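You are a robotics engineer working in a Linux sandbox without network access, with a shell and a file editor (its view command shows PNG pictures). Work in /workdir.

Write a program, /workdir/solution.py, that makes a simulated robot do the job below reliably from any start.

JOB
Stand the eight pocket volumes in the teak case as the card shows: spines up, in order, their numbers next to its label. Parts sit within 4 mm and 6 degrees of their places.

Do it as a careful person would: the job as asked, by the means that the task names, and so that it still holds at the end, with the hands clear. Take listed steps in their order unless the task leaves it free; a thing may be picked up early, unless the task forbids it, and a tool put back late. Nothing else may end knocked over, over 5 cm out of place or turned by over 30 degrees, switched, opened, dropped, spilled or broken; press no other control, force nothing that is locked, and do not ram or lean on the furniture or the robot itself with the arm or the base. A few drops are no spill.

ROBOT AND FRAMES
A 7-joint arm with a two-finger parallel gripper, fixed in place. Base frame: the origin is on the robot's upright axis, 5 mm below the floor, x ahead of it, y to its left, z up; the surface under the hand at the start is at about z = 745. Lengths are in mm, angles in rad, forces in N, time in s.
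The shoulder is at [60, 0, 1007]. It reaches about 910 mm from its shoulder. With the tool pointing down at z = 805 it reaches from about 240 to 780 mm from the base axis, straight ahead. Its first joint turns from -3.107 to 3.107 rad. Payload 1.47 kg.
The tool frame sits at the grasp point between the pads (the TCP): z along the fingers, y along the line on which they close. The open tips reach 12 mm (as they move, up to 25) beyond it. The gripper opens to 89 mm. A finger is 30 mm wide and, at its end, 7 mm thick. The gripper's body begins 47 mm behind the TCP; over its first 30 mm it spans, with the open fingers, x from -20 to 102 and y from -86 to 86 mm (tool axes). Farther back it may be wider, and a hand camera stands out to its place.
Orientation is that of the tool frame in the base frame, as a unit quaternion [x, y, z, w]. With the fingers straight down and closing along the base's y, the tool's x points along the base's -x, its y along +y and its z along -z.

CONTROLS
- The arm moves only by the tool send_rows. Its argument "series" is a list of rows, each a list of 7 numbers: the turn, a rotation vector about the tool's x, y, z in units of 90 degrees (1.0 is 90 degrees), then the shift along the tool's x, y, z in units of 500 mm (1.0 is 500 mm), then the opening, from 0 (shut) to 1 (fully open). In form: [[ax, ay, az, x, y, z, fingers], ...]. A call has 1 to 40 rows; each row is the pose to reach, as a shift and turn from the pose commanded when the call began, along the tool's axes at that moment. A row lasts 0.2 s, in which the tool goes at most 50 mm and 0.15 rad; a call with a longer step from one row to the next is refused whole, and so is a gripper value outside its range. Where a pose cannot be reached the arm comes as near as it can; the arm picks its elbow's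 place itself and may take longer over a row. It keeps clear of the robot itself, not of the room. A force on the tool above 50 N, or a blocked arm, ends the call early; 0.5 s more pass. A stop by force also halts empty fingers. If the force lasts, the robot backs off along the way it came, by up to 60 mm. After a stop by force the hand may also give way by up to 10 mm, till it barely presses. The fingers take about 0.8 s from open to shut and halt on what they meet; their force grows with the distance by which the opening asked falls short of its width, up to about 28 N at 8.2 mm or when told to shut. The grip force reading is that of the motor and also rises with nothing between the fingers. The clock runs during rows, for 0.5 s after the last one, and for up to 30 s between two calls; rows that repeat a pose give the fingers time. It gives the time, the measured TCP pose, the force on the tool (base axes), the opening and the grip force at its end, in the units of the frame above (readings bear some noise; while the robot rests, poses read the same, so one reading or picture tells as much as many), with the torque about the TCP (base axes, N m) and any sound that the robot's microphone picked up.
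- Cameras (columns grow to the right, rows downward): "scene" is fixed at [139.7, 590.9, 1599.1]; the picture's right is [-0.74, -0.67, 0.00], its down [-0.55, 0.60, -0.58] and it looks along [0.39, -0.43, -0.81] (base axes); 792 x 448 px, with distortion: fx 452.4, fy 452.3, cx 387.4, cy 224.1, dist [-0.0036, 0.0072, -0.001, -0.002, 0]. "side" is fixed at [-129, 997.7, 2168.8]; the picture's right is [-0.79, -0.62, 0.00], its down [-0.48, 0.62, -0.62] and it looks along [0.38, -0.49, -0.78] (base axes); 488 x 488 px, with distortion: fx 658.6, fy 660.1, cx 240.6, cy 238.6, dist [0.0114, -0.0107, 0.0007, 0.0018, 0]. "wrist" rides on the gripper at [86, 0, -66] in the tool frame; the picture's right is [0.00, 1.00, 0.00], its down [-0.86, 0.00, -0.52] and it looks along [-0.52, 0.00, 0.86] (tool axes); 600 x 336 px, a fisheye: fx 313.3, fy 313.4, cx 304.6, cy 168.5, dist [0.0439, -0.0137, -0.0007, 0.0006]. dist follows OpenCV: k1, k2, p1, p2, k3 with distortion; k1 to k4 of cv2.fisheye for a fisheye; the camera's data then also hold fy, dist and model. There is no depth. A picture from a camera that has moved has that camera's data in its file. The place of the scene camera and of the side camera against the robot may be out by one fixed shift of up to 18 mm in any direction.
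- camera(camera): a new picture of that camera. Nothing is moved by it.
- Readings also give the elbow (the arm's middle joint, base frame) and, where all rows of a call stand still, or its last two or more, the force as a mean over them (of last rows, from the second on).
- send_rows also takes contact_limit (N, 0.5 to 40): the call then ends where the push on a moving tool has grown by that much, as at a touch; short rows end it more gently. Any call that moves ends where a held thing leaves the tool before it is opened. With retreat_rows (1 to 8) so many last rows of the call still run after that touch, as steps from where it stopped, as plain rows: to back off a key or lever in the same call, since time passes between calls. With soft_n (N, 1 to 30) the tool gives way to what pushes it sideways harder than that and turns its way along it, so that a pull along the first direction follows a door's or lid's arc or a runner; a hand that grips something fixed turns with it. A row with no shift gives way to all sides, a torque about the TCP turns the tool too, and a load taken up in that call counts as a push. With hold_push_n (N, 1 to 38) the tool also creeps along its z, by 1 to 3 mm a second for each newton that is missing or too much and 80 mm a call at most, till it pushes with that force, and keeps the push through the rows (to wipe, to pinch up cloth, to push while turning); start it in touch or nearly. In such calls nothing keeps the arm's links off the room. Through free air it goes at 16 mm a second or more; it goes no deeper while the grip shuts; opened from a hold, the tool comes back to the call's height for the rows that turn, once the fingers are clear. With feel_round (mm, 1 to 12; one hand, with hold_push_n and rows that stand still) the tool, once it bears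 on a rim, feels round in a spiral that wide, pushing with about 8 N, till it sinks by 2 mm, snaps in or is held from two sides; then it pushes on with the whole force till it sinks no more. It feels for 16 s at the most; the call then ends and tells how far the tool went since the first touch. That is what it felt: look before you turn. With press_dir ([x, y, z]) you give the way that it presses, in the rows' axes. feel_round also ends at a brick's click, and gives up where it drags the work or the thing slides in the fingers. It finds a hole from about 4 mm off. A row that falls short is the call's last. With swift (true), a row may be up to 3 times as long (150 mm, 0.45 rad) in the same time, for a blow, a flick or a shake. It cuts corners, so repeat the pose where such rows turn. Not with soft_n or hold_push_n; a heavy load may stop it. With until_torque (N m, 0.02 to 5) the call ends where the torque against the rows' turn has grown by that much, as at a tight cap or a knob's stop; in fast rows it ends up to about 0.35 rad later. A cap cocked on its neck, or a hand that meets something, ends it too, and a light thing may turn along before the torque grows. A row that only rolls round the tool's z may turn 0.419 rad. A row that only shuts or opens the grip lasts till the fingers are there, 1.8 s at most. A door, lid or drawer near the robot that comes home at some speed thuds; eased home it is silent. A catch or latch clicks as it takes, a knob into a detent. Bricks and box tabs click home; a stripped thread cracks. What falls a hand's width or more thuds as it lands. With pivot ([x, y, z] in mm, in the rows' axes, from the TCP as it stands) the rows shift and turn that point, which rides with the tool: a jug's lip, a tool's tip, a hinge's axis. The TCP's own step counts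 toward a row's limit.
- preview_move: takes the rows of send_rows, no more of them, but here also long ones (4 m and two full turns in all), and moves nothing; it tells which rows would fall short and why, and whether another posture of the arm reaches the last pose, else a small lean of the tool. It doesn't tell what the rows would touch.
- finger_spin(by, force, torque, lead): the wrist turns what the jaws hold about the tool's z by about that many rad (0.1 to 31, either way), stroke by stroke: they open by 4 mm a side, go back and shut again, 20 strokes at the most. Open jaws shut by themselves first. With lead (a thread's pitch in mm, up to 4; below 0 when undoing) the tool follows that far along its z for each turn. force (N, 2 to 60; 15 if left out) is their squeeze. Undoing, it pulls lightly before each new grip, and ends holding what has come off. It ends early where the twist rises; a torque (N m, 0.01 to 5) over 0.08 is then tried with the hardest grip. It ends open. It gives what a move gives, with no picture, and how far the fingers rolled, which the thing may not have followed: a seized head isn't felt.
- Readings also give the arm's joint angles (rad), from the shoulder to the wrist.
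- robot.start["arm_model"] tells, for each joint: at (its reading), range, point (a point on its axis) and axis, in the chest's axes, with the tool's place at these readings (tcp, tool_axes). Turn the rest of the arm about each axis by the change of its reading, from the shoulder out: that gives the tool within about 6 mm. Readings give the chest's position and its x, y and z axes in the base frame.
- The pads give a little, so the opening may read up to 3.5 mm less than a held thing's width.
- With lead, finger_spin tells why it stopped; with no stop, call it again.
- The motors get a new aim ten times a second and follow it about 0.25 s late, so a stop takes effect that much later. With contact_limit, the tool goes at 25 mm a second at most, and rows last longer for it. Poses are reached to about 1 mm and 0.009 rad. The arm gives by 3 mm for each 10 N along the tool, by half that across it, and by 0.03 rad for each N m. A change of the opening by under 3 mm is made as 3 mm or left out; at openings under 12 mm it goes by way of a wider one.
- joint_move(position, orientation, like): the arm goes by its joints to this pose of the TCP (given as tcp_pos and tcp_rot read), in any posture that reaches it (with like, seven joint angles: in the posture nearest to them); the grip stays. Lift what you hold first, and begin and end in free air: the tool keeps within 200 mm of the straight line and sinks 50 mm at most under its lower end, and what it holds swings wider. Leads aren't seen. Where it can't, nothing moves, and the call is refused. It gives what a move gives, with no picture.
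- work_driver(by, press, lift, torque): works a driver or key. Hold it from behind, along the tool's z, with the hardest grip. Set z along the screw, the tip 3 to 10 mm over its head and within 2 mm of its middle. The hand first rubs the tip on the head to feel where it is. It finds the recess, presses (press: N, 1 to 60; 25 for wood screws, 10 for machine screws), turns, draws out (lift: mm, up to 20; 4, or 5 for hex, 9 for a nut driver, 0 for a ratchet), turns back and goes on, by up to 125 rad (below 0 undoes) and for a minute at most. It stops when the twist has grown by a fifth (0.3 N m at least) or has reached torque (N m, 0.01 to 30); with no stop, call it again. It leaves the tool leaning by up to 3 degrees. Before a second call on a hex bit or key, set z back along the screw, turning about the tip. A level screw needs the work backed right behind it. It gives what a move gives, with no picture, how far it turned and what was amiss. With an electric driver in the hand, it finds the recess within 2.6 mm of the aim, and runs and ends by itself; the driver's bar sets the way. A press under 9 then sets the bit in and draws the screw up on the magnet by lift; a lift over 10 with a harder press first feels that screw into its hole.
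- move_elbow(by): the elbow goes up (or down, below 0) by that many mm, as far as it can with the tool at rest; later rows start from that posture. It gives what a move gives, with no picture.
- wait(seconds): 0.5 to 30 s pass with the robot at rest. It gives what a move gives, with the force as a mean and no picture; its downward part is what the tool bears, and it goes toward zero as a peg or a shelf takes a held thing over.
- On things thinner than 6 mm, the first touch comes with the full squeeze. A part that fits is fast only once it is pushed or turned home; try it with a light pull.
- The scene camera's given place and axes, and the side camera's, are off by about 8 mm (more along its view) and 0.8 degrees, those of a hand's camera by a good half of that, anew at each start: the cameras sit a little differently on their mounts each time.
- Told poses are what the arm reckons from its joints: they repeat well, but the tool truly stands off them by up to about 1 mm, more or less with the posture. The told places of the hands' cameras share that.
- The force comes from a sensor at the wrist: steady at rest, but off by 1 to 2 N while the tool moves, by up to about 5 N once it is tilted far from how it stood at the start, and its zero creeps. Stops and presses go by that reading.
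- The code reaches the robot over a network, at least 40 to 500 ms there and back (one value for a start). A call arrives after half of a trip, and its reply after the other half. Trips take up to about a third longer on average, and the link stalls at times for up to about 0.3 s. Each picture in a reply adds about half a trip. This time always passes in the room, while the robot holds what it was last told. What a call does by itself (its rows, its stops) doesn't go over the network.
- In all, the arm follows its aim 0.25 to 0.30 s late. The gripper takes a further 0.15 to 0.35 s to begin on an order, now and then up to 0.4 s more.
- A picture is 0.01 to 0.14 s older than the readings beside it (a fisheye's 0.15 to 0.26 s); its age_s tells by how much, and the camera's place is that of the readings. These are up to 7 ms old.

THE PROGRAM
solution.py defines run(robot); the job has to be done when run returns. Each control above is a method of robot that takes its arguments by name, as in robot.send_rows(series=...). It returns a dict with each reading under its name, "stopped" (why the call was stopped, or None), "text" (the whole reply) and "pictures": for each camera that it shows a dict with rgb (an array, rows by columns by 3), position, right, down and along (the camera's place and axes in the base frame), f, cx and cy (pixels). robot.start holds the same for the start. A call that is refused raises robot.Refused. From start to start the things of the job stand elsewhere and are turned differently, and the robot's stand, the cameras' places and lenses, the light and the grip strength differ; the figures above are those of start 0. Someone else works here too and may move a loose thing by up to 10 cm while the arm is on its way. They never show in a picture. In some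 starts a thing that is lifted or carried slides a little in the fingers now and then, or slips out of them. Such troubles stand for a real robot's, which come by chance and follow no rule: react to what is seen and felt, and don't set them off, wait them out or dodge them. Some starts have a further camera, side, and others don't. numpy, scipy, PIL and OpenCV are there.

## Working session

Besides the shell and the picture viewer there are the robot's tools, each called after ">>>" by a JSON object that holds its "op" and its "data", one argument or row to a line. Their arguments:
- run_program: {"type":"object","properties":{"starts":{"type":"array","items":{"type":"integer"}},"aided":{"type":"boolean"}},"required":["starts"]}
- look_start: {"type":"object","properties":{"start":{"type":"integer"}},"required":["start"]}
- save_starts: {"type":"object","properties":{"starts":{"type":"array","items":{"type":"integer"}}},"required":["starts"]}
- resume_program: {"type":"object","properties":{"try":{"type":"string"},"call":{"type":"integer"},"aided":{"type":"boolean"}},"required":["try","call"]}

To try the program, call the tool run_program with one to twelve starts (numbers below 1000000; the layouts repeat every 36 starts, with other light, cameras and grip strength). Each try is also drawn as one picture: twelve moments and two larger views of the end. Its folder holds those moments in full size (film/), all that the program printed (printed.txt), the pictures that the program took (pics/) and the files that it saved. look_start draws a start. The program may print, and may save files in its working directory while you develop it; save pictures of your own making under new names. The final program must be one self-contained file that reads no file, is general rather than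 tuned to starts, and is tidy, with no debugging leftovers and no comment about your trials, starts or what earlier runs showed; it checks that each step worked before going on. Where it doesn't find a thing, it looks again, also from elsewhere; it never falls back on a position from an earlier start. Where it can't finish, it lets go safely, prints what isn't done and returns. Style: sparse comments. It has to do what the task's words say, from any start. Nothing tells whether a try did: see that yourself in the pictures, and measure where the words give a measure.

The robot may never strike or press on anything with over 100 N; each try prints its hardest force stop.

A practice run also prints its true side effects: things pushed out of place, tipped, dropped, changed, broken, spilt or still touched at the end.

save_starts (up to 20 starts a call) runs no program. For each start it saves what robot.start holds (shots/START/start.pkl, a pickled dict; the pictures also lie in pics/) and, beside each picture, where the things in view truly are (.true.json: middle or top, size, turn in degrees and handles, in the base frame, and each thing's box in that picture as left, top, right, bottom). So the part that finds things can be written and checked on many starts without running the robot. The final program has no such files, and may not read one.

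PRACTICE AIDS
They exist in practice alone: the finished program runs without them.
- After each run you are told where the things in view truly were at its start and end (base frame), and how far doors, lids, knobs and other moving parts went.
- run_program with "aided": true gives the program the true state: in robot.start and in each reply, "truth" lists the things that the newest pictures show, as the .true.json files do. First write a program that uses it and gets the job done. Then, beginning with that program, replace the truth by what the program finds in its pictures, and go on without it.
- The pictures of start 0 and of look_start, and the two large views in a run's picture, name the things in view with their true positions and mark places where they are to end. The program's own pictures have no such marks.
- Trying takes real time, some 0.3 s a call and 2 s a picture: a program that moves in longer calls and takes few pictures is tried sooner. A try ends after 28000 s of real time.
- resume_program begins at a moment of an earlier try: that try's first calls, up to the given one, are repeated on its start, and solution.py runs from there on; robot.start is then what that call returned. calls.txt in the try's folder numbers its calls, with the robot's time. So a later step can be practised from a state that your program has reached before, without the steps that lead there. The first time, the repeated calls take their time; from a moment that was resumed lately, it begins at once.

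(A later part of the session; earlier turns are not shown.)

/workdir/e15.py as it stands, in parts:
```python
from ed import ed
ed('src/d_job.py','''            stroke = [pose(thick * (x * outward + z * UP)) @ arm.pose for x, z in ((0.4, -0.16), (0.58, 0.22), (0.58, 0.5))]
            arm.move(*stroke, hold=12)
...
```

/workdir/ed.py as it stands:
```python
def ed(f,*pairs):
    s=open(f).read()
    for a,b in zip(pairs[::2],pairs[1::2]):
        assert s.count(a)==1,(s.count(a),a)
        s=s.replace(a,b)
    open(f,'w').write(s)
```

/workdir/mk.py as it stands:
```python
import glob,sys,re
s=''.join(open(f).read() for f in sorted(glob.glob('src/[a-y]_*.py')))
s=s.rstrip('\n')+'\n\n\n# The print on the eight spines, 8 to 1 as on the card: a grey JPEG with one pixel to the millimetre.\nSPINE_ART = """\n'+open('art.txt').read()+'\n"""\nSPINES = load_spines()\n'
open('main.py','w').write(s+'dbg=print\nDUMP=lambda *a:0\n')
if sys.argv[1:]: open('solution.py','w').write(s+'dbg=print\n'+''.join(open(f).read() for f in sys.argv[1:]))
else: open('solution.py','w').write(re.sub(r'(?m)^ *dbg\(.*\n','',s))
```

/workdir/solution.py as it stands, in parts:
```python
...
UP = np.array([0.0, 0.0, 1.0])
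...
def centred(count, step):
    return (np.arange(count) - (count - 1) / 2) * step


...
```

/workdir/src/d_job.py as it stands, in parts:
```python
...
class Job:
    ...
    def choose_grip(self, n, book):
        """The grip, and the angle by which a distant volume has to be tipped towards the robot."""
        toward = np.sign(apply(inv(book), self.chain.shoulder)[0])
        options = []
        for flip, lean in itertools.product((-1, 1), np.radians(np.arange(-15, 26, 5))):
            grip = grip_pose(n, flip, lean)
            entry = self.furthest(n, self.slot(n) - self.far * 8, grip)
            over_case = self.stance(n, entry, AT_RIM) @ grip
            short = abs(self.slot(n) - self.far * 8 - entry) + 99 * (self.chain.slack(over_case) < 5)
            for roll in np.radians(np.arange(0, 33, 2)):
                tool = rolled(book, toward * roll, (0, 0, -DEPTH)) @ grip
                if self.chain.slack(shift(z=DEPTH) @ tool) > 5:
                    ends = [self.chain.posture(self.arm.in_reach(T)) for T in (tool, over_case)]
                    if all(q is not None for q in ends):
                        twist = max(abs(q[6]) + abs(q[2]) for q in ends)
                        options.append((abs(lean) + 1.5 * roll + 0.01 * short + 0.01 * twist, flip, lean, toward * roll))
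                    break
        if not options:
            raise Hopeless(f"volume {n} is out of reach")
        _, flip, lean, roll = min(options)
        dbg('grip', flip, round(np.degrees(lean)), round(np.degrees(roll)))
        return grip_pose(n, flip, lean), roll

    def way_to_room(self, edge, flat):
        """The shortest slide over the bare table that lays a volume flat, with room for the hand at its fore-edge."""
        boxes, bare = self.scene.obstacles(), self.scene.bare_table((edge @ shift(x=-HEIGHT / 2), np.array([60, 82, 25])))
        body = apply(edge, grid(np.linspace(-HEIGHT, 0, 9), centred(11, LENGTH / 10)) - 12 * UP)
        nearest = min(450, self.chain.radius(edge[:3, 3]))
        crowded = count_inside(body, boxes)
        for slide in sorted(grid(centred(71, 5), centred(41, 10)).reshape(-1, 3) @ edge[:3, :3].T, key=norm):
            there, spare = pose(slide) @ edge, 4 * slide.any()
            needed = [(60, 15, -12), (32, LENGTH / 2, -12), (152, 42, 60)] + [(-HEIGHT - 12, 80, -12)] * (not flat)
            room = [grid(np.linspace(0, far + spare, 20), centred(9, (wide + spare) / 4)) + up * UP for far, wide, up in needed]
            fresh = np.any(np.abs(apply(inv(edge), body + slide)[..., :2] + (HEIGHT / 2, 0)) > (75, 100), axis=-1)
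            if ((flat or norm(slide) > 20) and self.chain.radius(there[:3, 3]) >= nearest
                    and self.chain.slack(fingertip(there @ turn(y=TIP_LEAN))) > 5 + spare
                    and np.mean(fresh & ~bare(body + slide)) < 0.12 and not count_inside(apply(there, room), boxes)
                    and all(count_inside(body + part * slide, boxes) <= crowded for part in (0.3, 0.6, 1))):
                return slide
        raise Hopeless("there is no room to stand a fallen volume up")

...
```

```bash
cd /workdir && cat > e16.py <<'EOF'
from ed import ed
ed('src/d_job.py','''centred(9, (wide + spare) / 4)) + up * UP for far, wide, up in needed]''','''centred(9, (wide + spare) / 4)) + up * UP
                    for far, wide, up in needed]''',
'''        options = []
        for y, z, flip, lean in itertools.product((0, -50, 50), (-25, -53, -80), (-1, 1), np.radians(np.arange(0, 360, 15))):''',
'''        options, leans = [], np.radians(np.arange(0, 360, 15))
        for y, z, flip, lean in itertools.product((0, -50, 50), (-25, -53, -80), (-1, 1), leans):''')
EOF
python3 e16.py && python3 mk.py && cp solution.py final_v2.py && rm -rf src_bak5 && cp -r src src_bak5 && ls runs/036_start42 && cat > vf.py <<'EOF'
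import sys,re,numpy as np
S={1:79.5,2:57.5,3:34.5,4:10.5,5:-10,6:-32,7:-55,8:-77}
T={8:23,7:21,6:25,5:19,4:22,3:26,2:20,1:24}
C={n:90-sum(T[k] for k in range(1,n))-T[n]/2 for n in T}
for l in sys.stdin:
    v=[float(x) for x in l.split()]
    if not v: continue
    c=v[1:5]; a=np.radians(c[3]); E=[]
    for k,n in enumerate((3,7,1,6,5,2,8,4)):
        d=np.array(v[5+2*k:7+2*k])-c[:2]
        E.append(np.hypot(d@(np.cos(a),np.sin(a))-C[n],d@(-np.sin(a),np.cos(a))))
    print(int(v[0]),'worst mm',round(max(E),1))
EOF
```

```text
calls.txt
film
film.png
pics
printed.txt
solution.py
```

>>> {"op": "run_program", "data": {
  "starts": [54,55,56,57,58,59,60,61,62,63,64,191]
}}

```text
start 54: the program ran to its end; ended at 501 s after 222 calls; force stops 0; side effects: none; picture: runs/051_start54/film.png
truly, at the start (base frame, mm): teak book case middle [379.0, 399.0, 786.0], turned -51.0 degrees; pocket volume middle [60.0, 565.0, 808.0], turned -58.0 degrees; pocket volume middle [89.0, 519.0, 808.0], turned 122.0 degrees; pocket volume middle [118.0, 474.0, 808.0], turned -58.0 degrees; pocket volume middle [147.0, 428.0, 808.0], turned -58.0 degrees; pocket volume middle [477.0, 255.0, 808.0], turned -39.0 degrees; pocket volume middle [519.0, 221.0, 808.0], turned 141.0 degrees; pocket volume middle [561.0, 188.0, 808.0], turned -39.0 degrees; pocket volume middle [603.0, 154.0, 808.0], turned -39.0 degrees; sorting stand middle [104.0, 497.0, 765.0], turned -58.0 degrees
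truly, at the end (base frame, mm): teak book case middle [379.0, 399.0, 786.0], turned -51.0 degrees; pocket volume middle [398.0, 375.0, 810.0], turned -51.0 degrees; pocket volume middle [342.0, 445.0, 810.0], turned -51.0 degrees; pocket volume middle [428.0, 339.0, 810.0], turned -51.0 degrees; pocket volume middle [357.0, 427.0, 810.0], turned -51.0 degrees; pocket volume middle [371.0, 410.0, 810.0], turned -51.0 degrees; pocket volume middle [414.0, 358.0, 810.0], turned -51.0 degrees; pocket volume middle [328.0, 461.0, 810.0], turned -51.0 degrees; pocket volume middle [383.0, 393.0, 810.0], turned -51.0 degrees; picture card middle [621.0, 491.0, 879.0], turned -47.0 degrees; sorting stand middle [540.0, 205.0, 765.0], turned -39.0 degrees
Retrying: volume 7 met something over the case
Retrying: volume 4 did not come up
All eight volumes stand in the case.

start 55: the program ran to its end; ended at 488 s after 186 calls; force stops 0; side effects: none; picture: runs/051_start55/film.png
truly, at the start (base frame, mm): teak book case middle [500.0, 171.0, 783.0], turned -85.0 degrees; pocket volume middle [344.0, 552.0, 800.0], turned -172.0 degrees; pocket volume middle [423.0, 436.0, 804.0], turned 93.0 degrees; pocket volume middle [426.0, 382.0, 804.0], turned -87.0 degrees; pocket volume middle [429.0, 328.0, 804.0], turned -87.0 degrees; pocket volume middle [388.0, -24.0, 804.0], turned -58.0 degrees; pocket volume middle [417.0, -69.0, 804.0], turned 122.0 degrees; pocket volume middle [446.0, -115.0, 804.0], turned -58.0 degrees; pocket volume middle [475.0, -160.0, 804.0], turned -58.0 degrees; sorting stand middle [425.0, 409.0, 762.0], turned -87.0 degrees; picture card middle [758.0, 187.0, 875.0], turned -75.0 degrees
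truly, at the end (base frame, mm): teak book case middle [500.0, 172.0, 783.0], turned -85.0 degrees; pocket volume middle [503.0, 140.0, 806.0], turned -85.0 degrees; pocket volume middle [495.0, 229.0, 806.0], turned -85.0 degrees; pocket volume middle [507.0, 93.0, 806.0], turned -85.0 degrees; pocket volume middle [497.0, 206.0, 806.0], turned -85.0 degrees; pocket volume middle [499.0, 184.0, 806.0], turned -85.0 degrees; pocket volume middle [504.0, 117.0, 806.0], turned -85.0 degrees; pocket volume middle [493.0, 251.0, 806.0], turned -85.0 degrees; pocket volume middle [499.0, 164.0, 806.0], turned -85.0 degrees; picture card middle [758.0, 187.0, 875.0], turned -75.0 degrees; sorting stand middle [432.0, -92.0, 762.0], turned -58.0 degrees; sorting stand middle [425.0, 409.0, 762.0], turned -87.0 degrees
All eight volumes stand in the case.

start 56: the program ran to its end; ended at 389 s after 169 calls; force stops 0; side effects: none; picture: runs/051_start56/film.png
truly, at the start (base frame, mm): teak book case middle [322.0, 507.0, 773.0], turned -32.0 degrees; pocket volume middle [38.0, 693.0, 795.0], turned -67.0 degrees; pocket volume middle [59.0, 643.0, 795.0], turned 113.0 degrees; pocket volume middle [80.0, 594.0, 795.0], turned -67.0 degrees; pocket volume middle [101.0, 544.0, 795.0], turned -67.0 degrees; pocket volume middle [355.0, 302.0, 795.0], turned -37.0 degrees; pocket volume middle [398.0, 269.0, 795.0], turned 143.0 degrees; pocket volume middle [441.0, 237.0, 795.0], turned -37.0 degrees; pocket volume middle [483.0, 204.0, 795.0], turned -37.0 degrees; sorting stand middle [419.0, 253.0, 752.0], turned -37.0 degrees; picture card middle [608.0, 644.0, 866.0], turned -35.0 degrees
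truly, at the end (base frame, mm): teak book case middle [322.0, 507.0, 773.0], turned -32.0 degrees; pocket volume middle [349.0, 491.0, 797.0], turned -32.0 degrees; pocket volume middle [273.0, 538.0, 797.0], turned -32.0 degrees; pocket volume middle [387.0, 466.0, 797.0], turned -32.0 degrees; pocket volume middle [292.0, 525.0, 797.0], turned -32.0 degrees; pocket volume middle [311.0, 514.0, 797.0], turned -32.0 degrees; pocket volume middle [368.0, 478.0, 797.0], turned -32.0 degrees; pocket volume middle [255.0, 550.0, 797.0], turned -32.0 degrees; pocket volume middle [329.0, 504.0, 797.0], turned -32.0 degrees; picture card middle [608.0, 644.0, 866.0], turned -35.0 degrees; sorting stand middle [419.0, 253.0, 752.0], turned -37.0 degrees
All eight volumes stand in the case.

start 57: the program ran to its end; ended at 449 s after 184 calls; force stops 0; side effects: none; picture: runs/051_start57/film.png
truly, at the start (base frame, mm): teak book case middle [441.0, 157.0, 773.0], turned -180.0 degrees; pocket volume middle [353.0, 545.0, 784.0], turned -101.0 degrees; pocket volume middle [441.0, 431.0, 794.0], turned 91.0 degrees; pocket volume middle [442.0, 377.0, 794.0], turned -89.0 degrees; pocket volume middle [443.0, 323.0, 794.0], turned -89.0 degrees; pocket volume middle [402.0, -24.0, 794.0], turned -68.0 degrees; pocket volume middle [422.0, -74.0, 794.0], turned 112.0 degrees; pocket volume middle [442.0, -125.0, 794.0], turned -68.0 degrees; pocket volume middle [462.0, -175.0, 794.0], turned -68.0 degrees; sorting stand middle [442.0, 404.0, 752.0], turned -89.0 degrees
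truly, at the end (base frame, mm): teak book case middle [441.0, 157.0, 773.0], turned -180.0 degrees; pocket volume middle [410.0, 157.0, 796.0], turned -180.0 degrees; pocket volume middle [499.0, 158.0, 796.0], turned -180.0 degrees; pocket volume middle [364.0, 157.0, 796.0], turned -180.0 degrees; pocket volume middle [476.0, 157.0, 796.0], turned -180.0 degrees; pocket volume middle [454.0, 156.0, 796.0], turned -180.0 degrees; pocket volume middle [387.0, 155.0, 796.0], turned -180.0 degrees; pocket volume middle [521.0, 158.0, 796.0], turned -180.0 degrees; pocket volume middle [434.0, 156.0, 796.0], turned -180.0 degrees; sorting stand middle [432.0, -100.0, 752.0], turned -68.0 degrees; sorting stand middle [442.0, 404.0, 752.0], turned -89.0 degrees; picture card middle [738.0, 221.0, 865.0], turned -83.0 degrees
All eight volumes stand in the case.

start 58: the program ran to its end; ended at 425 s after 185 calls; force stops 0; side effects: none; picture: runs/051_start58/film.png
truly, at the start (base frame, mm): teak book case middle [418.0, 70.0, 782.0], turned -175.0 degrees; pocket volume middle [418.0, 385.0, 804.0], turned -59.0 degrees; pocket volume middle [446.0, 339.0, 804.0], turned 121.0 degrees; pocket volume middle [474.0, 293.0, 804.0], turned -59.0 degrees; pocket volume middle [502.0, 247.0, 804.0], turned -59.0 degrees; pocket volume middle [353.0, -93.0, 804.0], turned -82.0 degrees; pocket volume middle [360.0, -146.0, 804.0], turned 98.0 degrees; pocket volume middle [367.0, -200.0, 804.0], turned -82.0 degrees; pocket volume middle [374.0, -253.0, 804.0], turned -82.0 degrees; sorting stand middle [364.0, -173.0, 761.0], turned -82.0 degrees; picture card middle [707.0, -60.0, 875.0], turned -91.0 degrees
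truly, at the end (base frame, mm): teak book case middle [419.0, 70.0, 782.0], turned -175.0 degrees; pocket volume middle [387.0, 67.0, 806.0], turned -175.0 degrees; pocket volume middle [476.0, 76.0, 806.0], turned -175.0 degrees; pocket volume middle [341.0, 63.0, 806.0], turned -174.0 degrees; pocket volume middle [453.0, 72.0, 806.0], turned -175.0 degrees; pocket volume middle [432.0, 70.0, 806.0], turned -175.0 degrees; pocket volume middle [364.0, 64.0, 806.0], turned -175.0 degrees; pocket volume middle [498.0, 76.0, 806.0], turned -175.0 degrees; pocket volume middle [411.0, 68.0, 806.0], turned -175.0 degrees; sorting stand middle [364.0, -173.0, 761.0], turned -82.0 degrees; sorting stand middle [460.0, 316.0, 761.0], turned -59.0 degrees; picture card middle [707.0, -60.0, 875.0], turned -91.0 degrees
All eight volumes stand in the case.

start 59: the program ran to its end; ended at 531 s after 201 calls; force stops 0; side effects: none; picture: runs/051_start59/film.png
truly, at the start (base frame, mm): teak book case middle [303.0, 448.0, 787.0], turned 39.0 degrees; pocket volume middle [92.0, 754.0, 799.0], turned 126.0 degrees; pocket volume middle [159.0, 670.0, 809.0], turned 124.0 degrees; pocket volume middle [189.0, 626.0, 809.0], turned -56.0 degrees; pocket volume middle [220.0, 581.0, 809.0], turned -56.0 degrees; pocket volume middle [499.0, 346.0, 809.0], turned -93.0 degrees; pocket volume middle [497.0, 292.0, 809.0], turned 87.0 degrees; pocket volume middle [494.0, 238.0, 809.0], turned -93.0 degrees; pocket volume middle [492.0, 184.0, 809.0], turned -93.0 degrees; sorting stand middle [496.0, 265.0, 766.0], turned -93.0 degrees; picture card middle [616.0, 571.0, 880.0], turned -51.0 degrees
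truly, at the end (base frame, mm): teak book case middle [303.0, 448.0, 787.0], turned 39.0 degrees; pocket volume middle [330.0, 470.0, 811.0], turned 39.0 degrees; pocket volume middle [261.0, 413.0, 811.0], turned 39.0 degrees; pocket volume middle [365.0, 498.0, 811.0], turned 39.0 degrees; pocket volume middle [279.0, 428.0, 811.0], turned 39.0 degrees; pocket volume middle [296.0, 441.0, 811.0], turned 39.0 degrees; pocket volume middle [349.0, 484.0, 811.0], turned 39.0 degrees; pocket volume middle [243.0, 399.0, 811.0], turned 39.0 degrees; pocket volume middle [311.0, 456.0, 811.0], turned 39.0 degrees; sorting stand middle [174.0, 648.0, 766.0], turned -56.0 degrees; sorting stand middle [496.0, 265.0, 766.0], turned -93.0 degrees
Retrying: volume 3 did not come up
Retrying: volume 8 did not come up
All eight volumes stand in the case.

start 60: the program ran to its end; ended at 390 s after 179 calls; force stops 0; side effects: none; picture: runs/051_start60/film.png
truly, at the start (base frame, mm): teak book case middle [287.0, 476.0, 787.0], turned -140.0 degrees; pocket volume middle [41.0, 682.0, 809.0], turned -34.0 degrees; pocket volume middle [86.0, 652.0, 809.0], turned 146.0 degrees; pocket volume middle [131.0, 622.0, 809.0], turned -34.0 degrees; pocket volume middle [176.0, 592.0, 809.0], turned -34.0 degrees; pocket volume middle [419.0, 359.0, 809.0], turned -55.0 degrees; pocket volume middle [450.0, 315.0, 809.0], turned 125.0 degrees; pocket volume middle [481.0, 270.0, 809.0], turned -55.0 degrees; pocket volume middle [512.0, 226.0, 809.0], turned -55.0 degrees; sorting stand middle [465.0, 292.0, 766.0], turned -55.0 degrees
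truly, at the end (base frame, mm): teak book case middle [287.0, 476.0, 787.0], turned -140.0 degrees; pocket volume middle [263.0, 455.0, 811.0], turned -140.0 degrees; pocket volume middle [331.0, 513.0, 811.0], turned -140.0 degrees; pocket volume middle [227.0, 426.0, 811.0], turned -140.0 degrees; pocket volume middle [313.0, 499.0, 811.0], turned -140.0 degrees; pocket volume middle [298.0, 483.0, 811.0], turned -140.0 degrees; pocket volume middle [245.0, 441.0, 811.0], turned -140.0 degrees; pocket volume middle [349.0, 526.0, 811.0], turned -140.0 degrees; pocket volume middle [282.0, 470.0, 811.0], turned -140.0 degrees; sorting stand middle [465.0, 292.0, 766.0], turned -55.0 degrees; picture card middle [474.0, 655.0, 880.0], turned -36.0 degrees; sorting stand middle [109.0, 637.0, 766.0], turned -34.0 degrees
Retrying: volume 7 did not come up
All eight volumes stand in the case.

start 61: the program ran to its end; ended at 402 s after 176 calls; force stops 0; side effects: none; picture: runs/051_start61/film.png
truly, at the start (base frame, mm): teak book case middle [425.0, 76.0, 776.0], turned -93.0 degrees; pocket volume middle [457.0, 506.0, 787.0], turned 117.0 degrees; pocket volume middle [543.0, 375.0, 798.0], turned 64.0 degrees; pocket volume middle [520.0, 326.0, 797.0], turned -116.0 degrees; pocket volume middle [496.0, 277.0, 797.0], turned -116.0 degrees; pocket volume middle [482.0, -82.0, 798.0], turned -95.0 degrees; pocket volume middle [477.0, -136.0, 798.0], turned 85.0 degrees; pocket volume middle [472.0, -190.0, 797.0], turned -95.0 degrees; pocket volume middle [467.0, -244.0, 797.0], turned -95.0 degrees; sorting stand middle [531.0, 350.0, 755.0], turned -116.0 degrees; sorting stand middle [474.0, -163.0, 755.0], turned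 -95.0 degrees; picture card middle [797.0, 117.0, 869.0], turned -83.0 degrees
truly, at the end (base frame, mm): teak book case middle [425.0, 76.0, 776.0], turned -93.0 degrees; pocket volume middle [424.0, 45.0, 799.0], turned -93.0 degrees; pocket volume middle [429.0, 134.0, 800.0], turned -93.0 degrees; pocket volume middle [421.0, -2.0, 799.0], turned -93.0 degrees; pocket volume middle [427.0, 111.0, 799.0], turned -93.0 degrees; pocket volume middle [426.0, 89.0, 800.0], turned -93.0 degrees; pocket volume middle [422.0, 22.0, 800.0], turned -93.0 degrees; pocket volume middle [428.0, 156.0, 799.0], turned -93.0 degrees; pocket volume middle [424.0, 69.0, 800.0], turned -93.0 degrees; sorting stand middle [475.0, -163.0, 755.0], turned -95.0 degrees; picture card middle [797.0, 117.0, 869.0], turned -83.0 degrees
All eight volumes stand in the case.

start 62: the program ran to its end; ended at 395 s after 171 calls; force stops 0; side effects: none; picture: runs/051_start62/film.png
truly, at the start (base frame, mm): teak book case middle [209.0, 504.0, 781.0], turned -40.0 degrees; pocket volume middle [-40.0, 787.0, 793.0], turned 96.0 degrees; pocket volume middle [-9.0, 655.0, 803.0], turned 120.0 degrees; pocket volume middle [17.0, 608.0, 803.0], turned -60.0 degrees; pocket volume middle [44.0, 561.0, 803.0], turned -60.0 degrees; pocket volume middle [334.0, 393.0, 803.0], turned -63.0 degrees; pocket volume middle [358.0, 344.0, 803.0], turned 117.0 degrees; pocket volume middle [382.0, 296.0, 803.0], turned -63.0 degrees; pocket volume middle [407.0, 248.0, 803.0], turned -63.0 degrees; sorting stand middle [4.0, 631.0, 760.0], turned -60.0 degrees
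truly, at the end (base frame, mm): teak book case middle [209.0, 505.0, 781.0], turned -40.0 degrees; pocket volume middle [234.0, 486.0, 805.0], turned -40.0 degrees; pocket volume middle [164.0, 542.0, 805.0], turned -40.0 degrees; pocket volume middle [269.0, 455.0, 805.0], turned -40.0 degrees; pocket volume middle [182.0, 527.0, 805.0], turned -40.0 degrees; pocket volume middle [199.0, 514.0, 805.0], turned -40.0 degrees; pocket volume middle [250.0, 470.0, 805.0], turned -40.0 degrees; pocket volume middle [147.0, 556.0, 805.0], turned -40.0 degrees; pocket volume middle [215.0, 501.0, 805.0], turned -40.0 degrees; sorting stand middle [370.0, 320.0, 760.0], turned -63.0 degrees; picture card middle [394.0, 729.0, 874.0], turned -31.0 degrees; sorting stand middle [4.0, 631.0, 760.0], turned -60.0 degrees
All eight volumes stand in the case.

start 63: the program ran to its end; ended at 414 s after 167 calls; force stops 0; side effects: none; picture: runs/051_start63/film.png
truly, at the start (base frame, mm): teak book case middle [498.0, 344.0, 777.0], turned -132.0 degrees; pocket volume middle [318.0, 701.0, 789.0], turned 85.0 degrees; pocket volume middle [356.0, 567.0, 799.0], turned 126.0 degrees; pocket volume middle [388.0, 524.0, 799.0], turned -54.0 degrees; pocket volume middle [420.0, 480.0, 799.0], turned -54.0 degrees; pocket volume middle [600.0, 194.0, 799.0], turned -37.0 degrees; pocket volume middle [643.0, 162.0, 799.0], turned 143.0 degrees; pocket volume middle [686.0, 130.0, 799.0], turned -37.0 degrees; pocket volume middle [730.0, 97.0, 799.0], turned -37.0 degrees; sorting stand middle [665.0, 146.0, 756.0], turned -37.0 degrees; sorting stand middle [372.0, 546.0, 756.0], turned -54.0 degrees
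truly, at the end (base frame, mm): teak book case middle [498.0, 344.0, 777.0], turned -132.0 degrees; pocket volume middle [477.0, 321.0, 801.0], turned -132.0 degrees; pocket volume middle [536.0, 388.0, 801.0], turned -132.0 degrees; pocket volume middle [445.0, 286.0, 801.0], turned -132.0 degrees; pocket volume middle [520.0, 371.0, 801.0], turned -132.0 degrees; pocket volume middle [506.0, 354.0, 801.0], turned -132.0 degrees; pocket volume middle [461.0, 304.0, 801.0], turned -132.0 degrees; pocket volume middle [550.0, 404.0, 801.0], turned -132.0 degrees; pocket volume middle [492.0, 339.0, 801.0], turned -132.0 degrees; sorting stand middle [665.0, 146.0, 756.0], turned -37.0 degrees; sorting stand middle [372.0, 546.0, 756.0], turned -54.0 degrees
All eight volumes stand in the case.

start 64: the program ran to its end; ended at 426 s after 176 calls; force stops 0; side effects: none; picture: runs/051_start64/film.png
truly, at the start (base frame, mm): teak book case middle [196.0, 471.0, 782.0], turned -3.0 degrees; pocket volume middle [-175.0, 603.0, 794.0], turned 12.0 degrees; pocket volume middle [-7.0, 687.0, 804.0], turned 148.0 degrees; pocket volume middle [39.0, 658.0, 804.0], turned -32.0 degrees; pocket volume middle [85.0, 630.0, 804.0], turned -32.0 degrees; pocket volume middle [339.0, 341.0, 804.0], turned -19.0 degrees; pocket volume middle [390.0, 324.0, 804.0], turned 161.0 degrees; pocket volume middle [441.0, 306.0, 804.0], turned -19.0 degrees; pocket volume middle [492.0, 288.0, 804.0], turned -19.0 degrees; sorting stand middle [416.0, 315.0, 761.0], turned -19.0 degrees; new cover middle [695.0, 143.0, 748.0], turned -35.0 degrees; thumb nut middle [778.0, 303.0, 749.0], turned -32.0 degrees
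truly, at the end (base frame, mm): teak book case middle [196.0, 471.0, 782.0], turned -3.0 degrees; pocket volume middle [231.0, 470.0, 806.0], turned -3.0 degrees; pocket volume middle [141.0, 474.0, 806.0], turned -3.0 degrees; pocket volume middle [276.0, 466.0, 806.0], turned -3.0 degrees; pocket volume middle [164.0, 474.0, 806.0], turned -3.0 degrees; pocket volume middle [186.0, 471.0, 806.0], turned -3.0 degrees; pocket volume middle [254.0, 468.0, 806.0], turned -3.0 degrees; pocket volume middle [118.0, 475.0, 806.0], turned -3.0 degrees; pocket volume middle [207.0, 471.0, 806.0], turned -3.0 degrees; sorting stand middle [16.0, 672.0, 761.0], turned -32.0 degrees; picture card middle [401.0, 727.0, 875.0], turned -38.0 degrees
All eight volumes stand in the case.

start 191: the program ran to its end; ended at 736 s after 298 calls; force stops 0; side effects: none; picture: runs/051_start191/film.png
truly, at the start (base frame, mm): teak book case middle [313.0, 411.0, 781.0], turned 63.0 degrees; pocket volume middle [30.0, 749.0, 754.0], turned 143.0 degrees; pocket volume middle [135.0, 618.0, 802.0], turned 128.0 degrees; pocket volume middle [168.0, 575.0, 802.0], turned -52.0 degrees; pocket volume middle [201.0, 532.0, 802.0], turned -52.0 degrees; pocket volume middle [486.0, 295.0, 802.0], turned -60.0 degrees; pocket volume middle [513.0, 248.0, 802.0], turned 120.0 degrees; pocket volume middle [540.0, 202.0, 802.0], turned -60.0 degrees; pocket volume middle [566.0, 155.0, 802.0], turned -60.0 degrees; sorting stand middle [526.0, 225.0, 760.0], turned -60.0 degrees
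truly, at the end (base frame, mm): teak book case middle [313.0, 411.0, 781.0], turned 63.0 degrees; pocket volume middle [328.0, 442.0, 804.0], turned 63.0 degrees; pocket volume middle [288.0, 362.0, 804.0], turned 63.0 degrees; pocket volume middle [350.0, 481.0, 804.0], turned 63.0 degrees; pocket volume middle [298.0, 383.0, 804.0], turned 63.0 degrees; pocket volume middle [307.0, 403.0, 804.0], turned 63.0 degrees; pocket volume middle [339.0, 462.0, 804.0], turned 63.0 degrees; pocket volume middle [276.0, 340.0, 804.0], turned 63.0 degrees; pocket volume middle [318.0, 420.0, 804.0], turned 63.0 degrees; sorting stand middle [152.0, 596.0, 760.0], turned -52.0 degrees; sorting stand middle [526.0, 225.0, 760.0], turned -60.0 degrees
Retrying: volume 5 did not come up
All eight volumes stand in the case.
```

```bash
cd /workdir && cmp solution.py final_v2.py && echo same && cat vf.py && python3 vf.py <<'EOF'
54 379 399 786 -51 398 375 342 445 428 339 357 427 371 410 414 358 328 461 383 393
55 500 172 783 -85 503 140 495 229 507 93 497 206 499 184 504 117 493 251 499 164
56 322 507 773 -32 349 491 273 538 387 466 292 525 311 514 368 478 255 550 329 504
57 441 157 773 -180 410 157 499 158 364 157 476 157 454 156 387 155 521 158 434 156
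58 419 70 782 -175 387 67 476 76 341 63 453 72 432 70 364 64 498 76 411 68
59 303 448 787 39 330 470 261 413 365 498 279 428 296 441 349 484 243 399 311 456
60 287 476 787 -140 263 455 331 513 227 426 313 499 298 483 245 441 349 526 282 470
61 425 76 776 -93 424 45 429 134 421 -2 427 111 426 89 422 22 428 156 424 69
62 209 505 781 -40 234 486 164 542 269 455 182 527 199 514 250 470 147 556 215 501
63 498 344 777 -132 477 321 536 388 445 286 520 371 506 354 461 304 550 404 492 339
64 196 471 782 -3 231 470 141 474 276 466 164 474 186 471 254 468 118 475 207 471
191 313 411 781 63 328 442 288 362 350 481 298 383 307 403 339 462 276 340 318 420
EOF
```

```text
same
import sys,re,numpy as np
S={1:79.5,2:57.5,3:34.5,4:10.5,5:-10,6:-32,7:-55,8:-77}
T={8:23,7:21,6:25,5:19,4:22,3:26,2:20,1:24}
C={n:90-sum(T[k] for k in range(1,n))-T[n]/2 for n in T}
for l in sys.stdin:
    v=[float(x) for x in l.split()]
    if not v: continue
    c=v[1:5]; a=np.radians(c[3]); E=[]
    for k,n in enumerate((3,7,1,6,5,2,8,4)):
        d=np.array(v[5+2*k:7+2*k])-c[:2]
        E.append(np.hypot(d@(np.cos(a),np.sin(a))-C[n],d@(-np.sin(a),np.cos(a))))
    print(int(v[0]),'worst mm',round(max(E),1))
54 worst mm 2.5
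55 worst mm 2.0
56 worst mm 1.9
57 worst mm 2.8
58 worst mm 1.8
59 worst mm 2.6
60 worst mm 2.2
61 worst mm 2.1
62 worst mm 2.2
63 worst mm 2.1
64 worst mm 2.3
191 worst mm 2.4
```

```bash
cd /workdir && wc -l solution.py && ls -d runs/051_* && python3 -c "import ast;ast.parse(open('solution.py').read());print('ok')" && grep -nE "open\(|truth|pickle|imwrite|\.save|dbg" solution.py; for d in runs/051_*; do echo "== $d"; tail -n 8 $d/printed.txt 2>/dev/null; done
```

```text
1686 solution.py
runs/051_start191
runs/051_start54
runs/051_start55
runs/051_start56
runs/051_start57
runs/051_start58
runs/051_start59
runs/051_start60
runs/051_start61
runs/051_start62
runs/051_start63
runs/051_start64
ok
== runs/051_start191
Retrying: volume 5 did not come up
All eight volumes stand in the case.
== runs/051_start54
Retrying: volume 7 met something over the case
Retrying: volume 4 did not come up
All eight volumes stand in the case.
== runs/051_start55
All eight volumes stand in the case.
== runs/051_start56
All eight volumes stand in the case.
== runs/051_start57
All eight volumes stand in the case.
== runs/051_start58
All eight volumes stand in the case.
== runs/051_start59
Retrying: volume 3 did not come up
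Retrying: volume 8 did not come up
All eight volumes stand in the case.
== runs/051_start60
Retrying: volume 7 did not come up
All eight volumes stand in the case.
== runs/051_start61
All eight volumes stand in the case.
== runs/051_start62
All eight volumes stand in the case.
== runs/051_start63
All eight volumes stand in the case.
== runs/051_start64
All eight volumes stand in the case.
```

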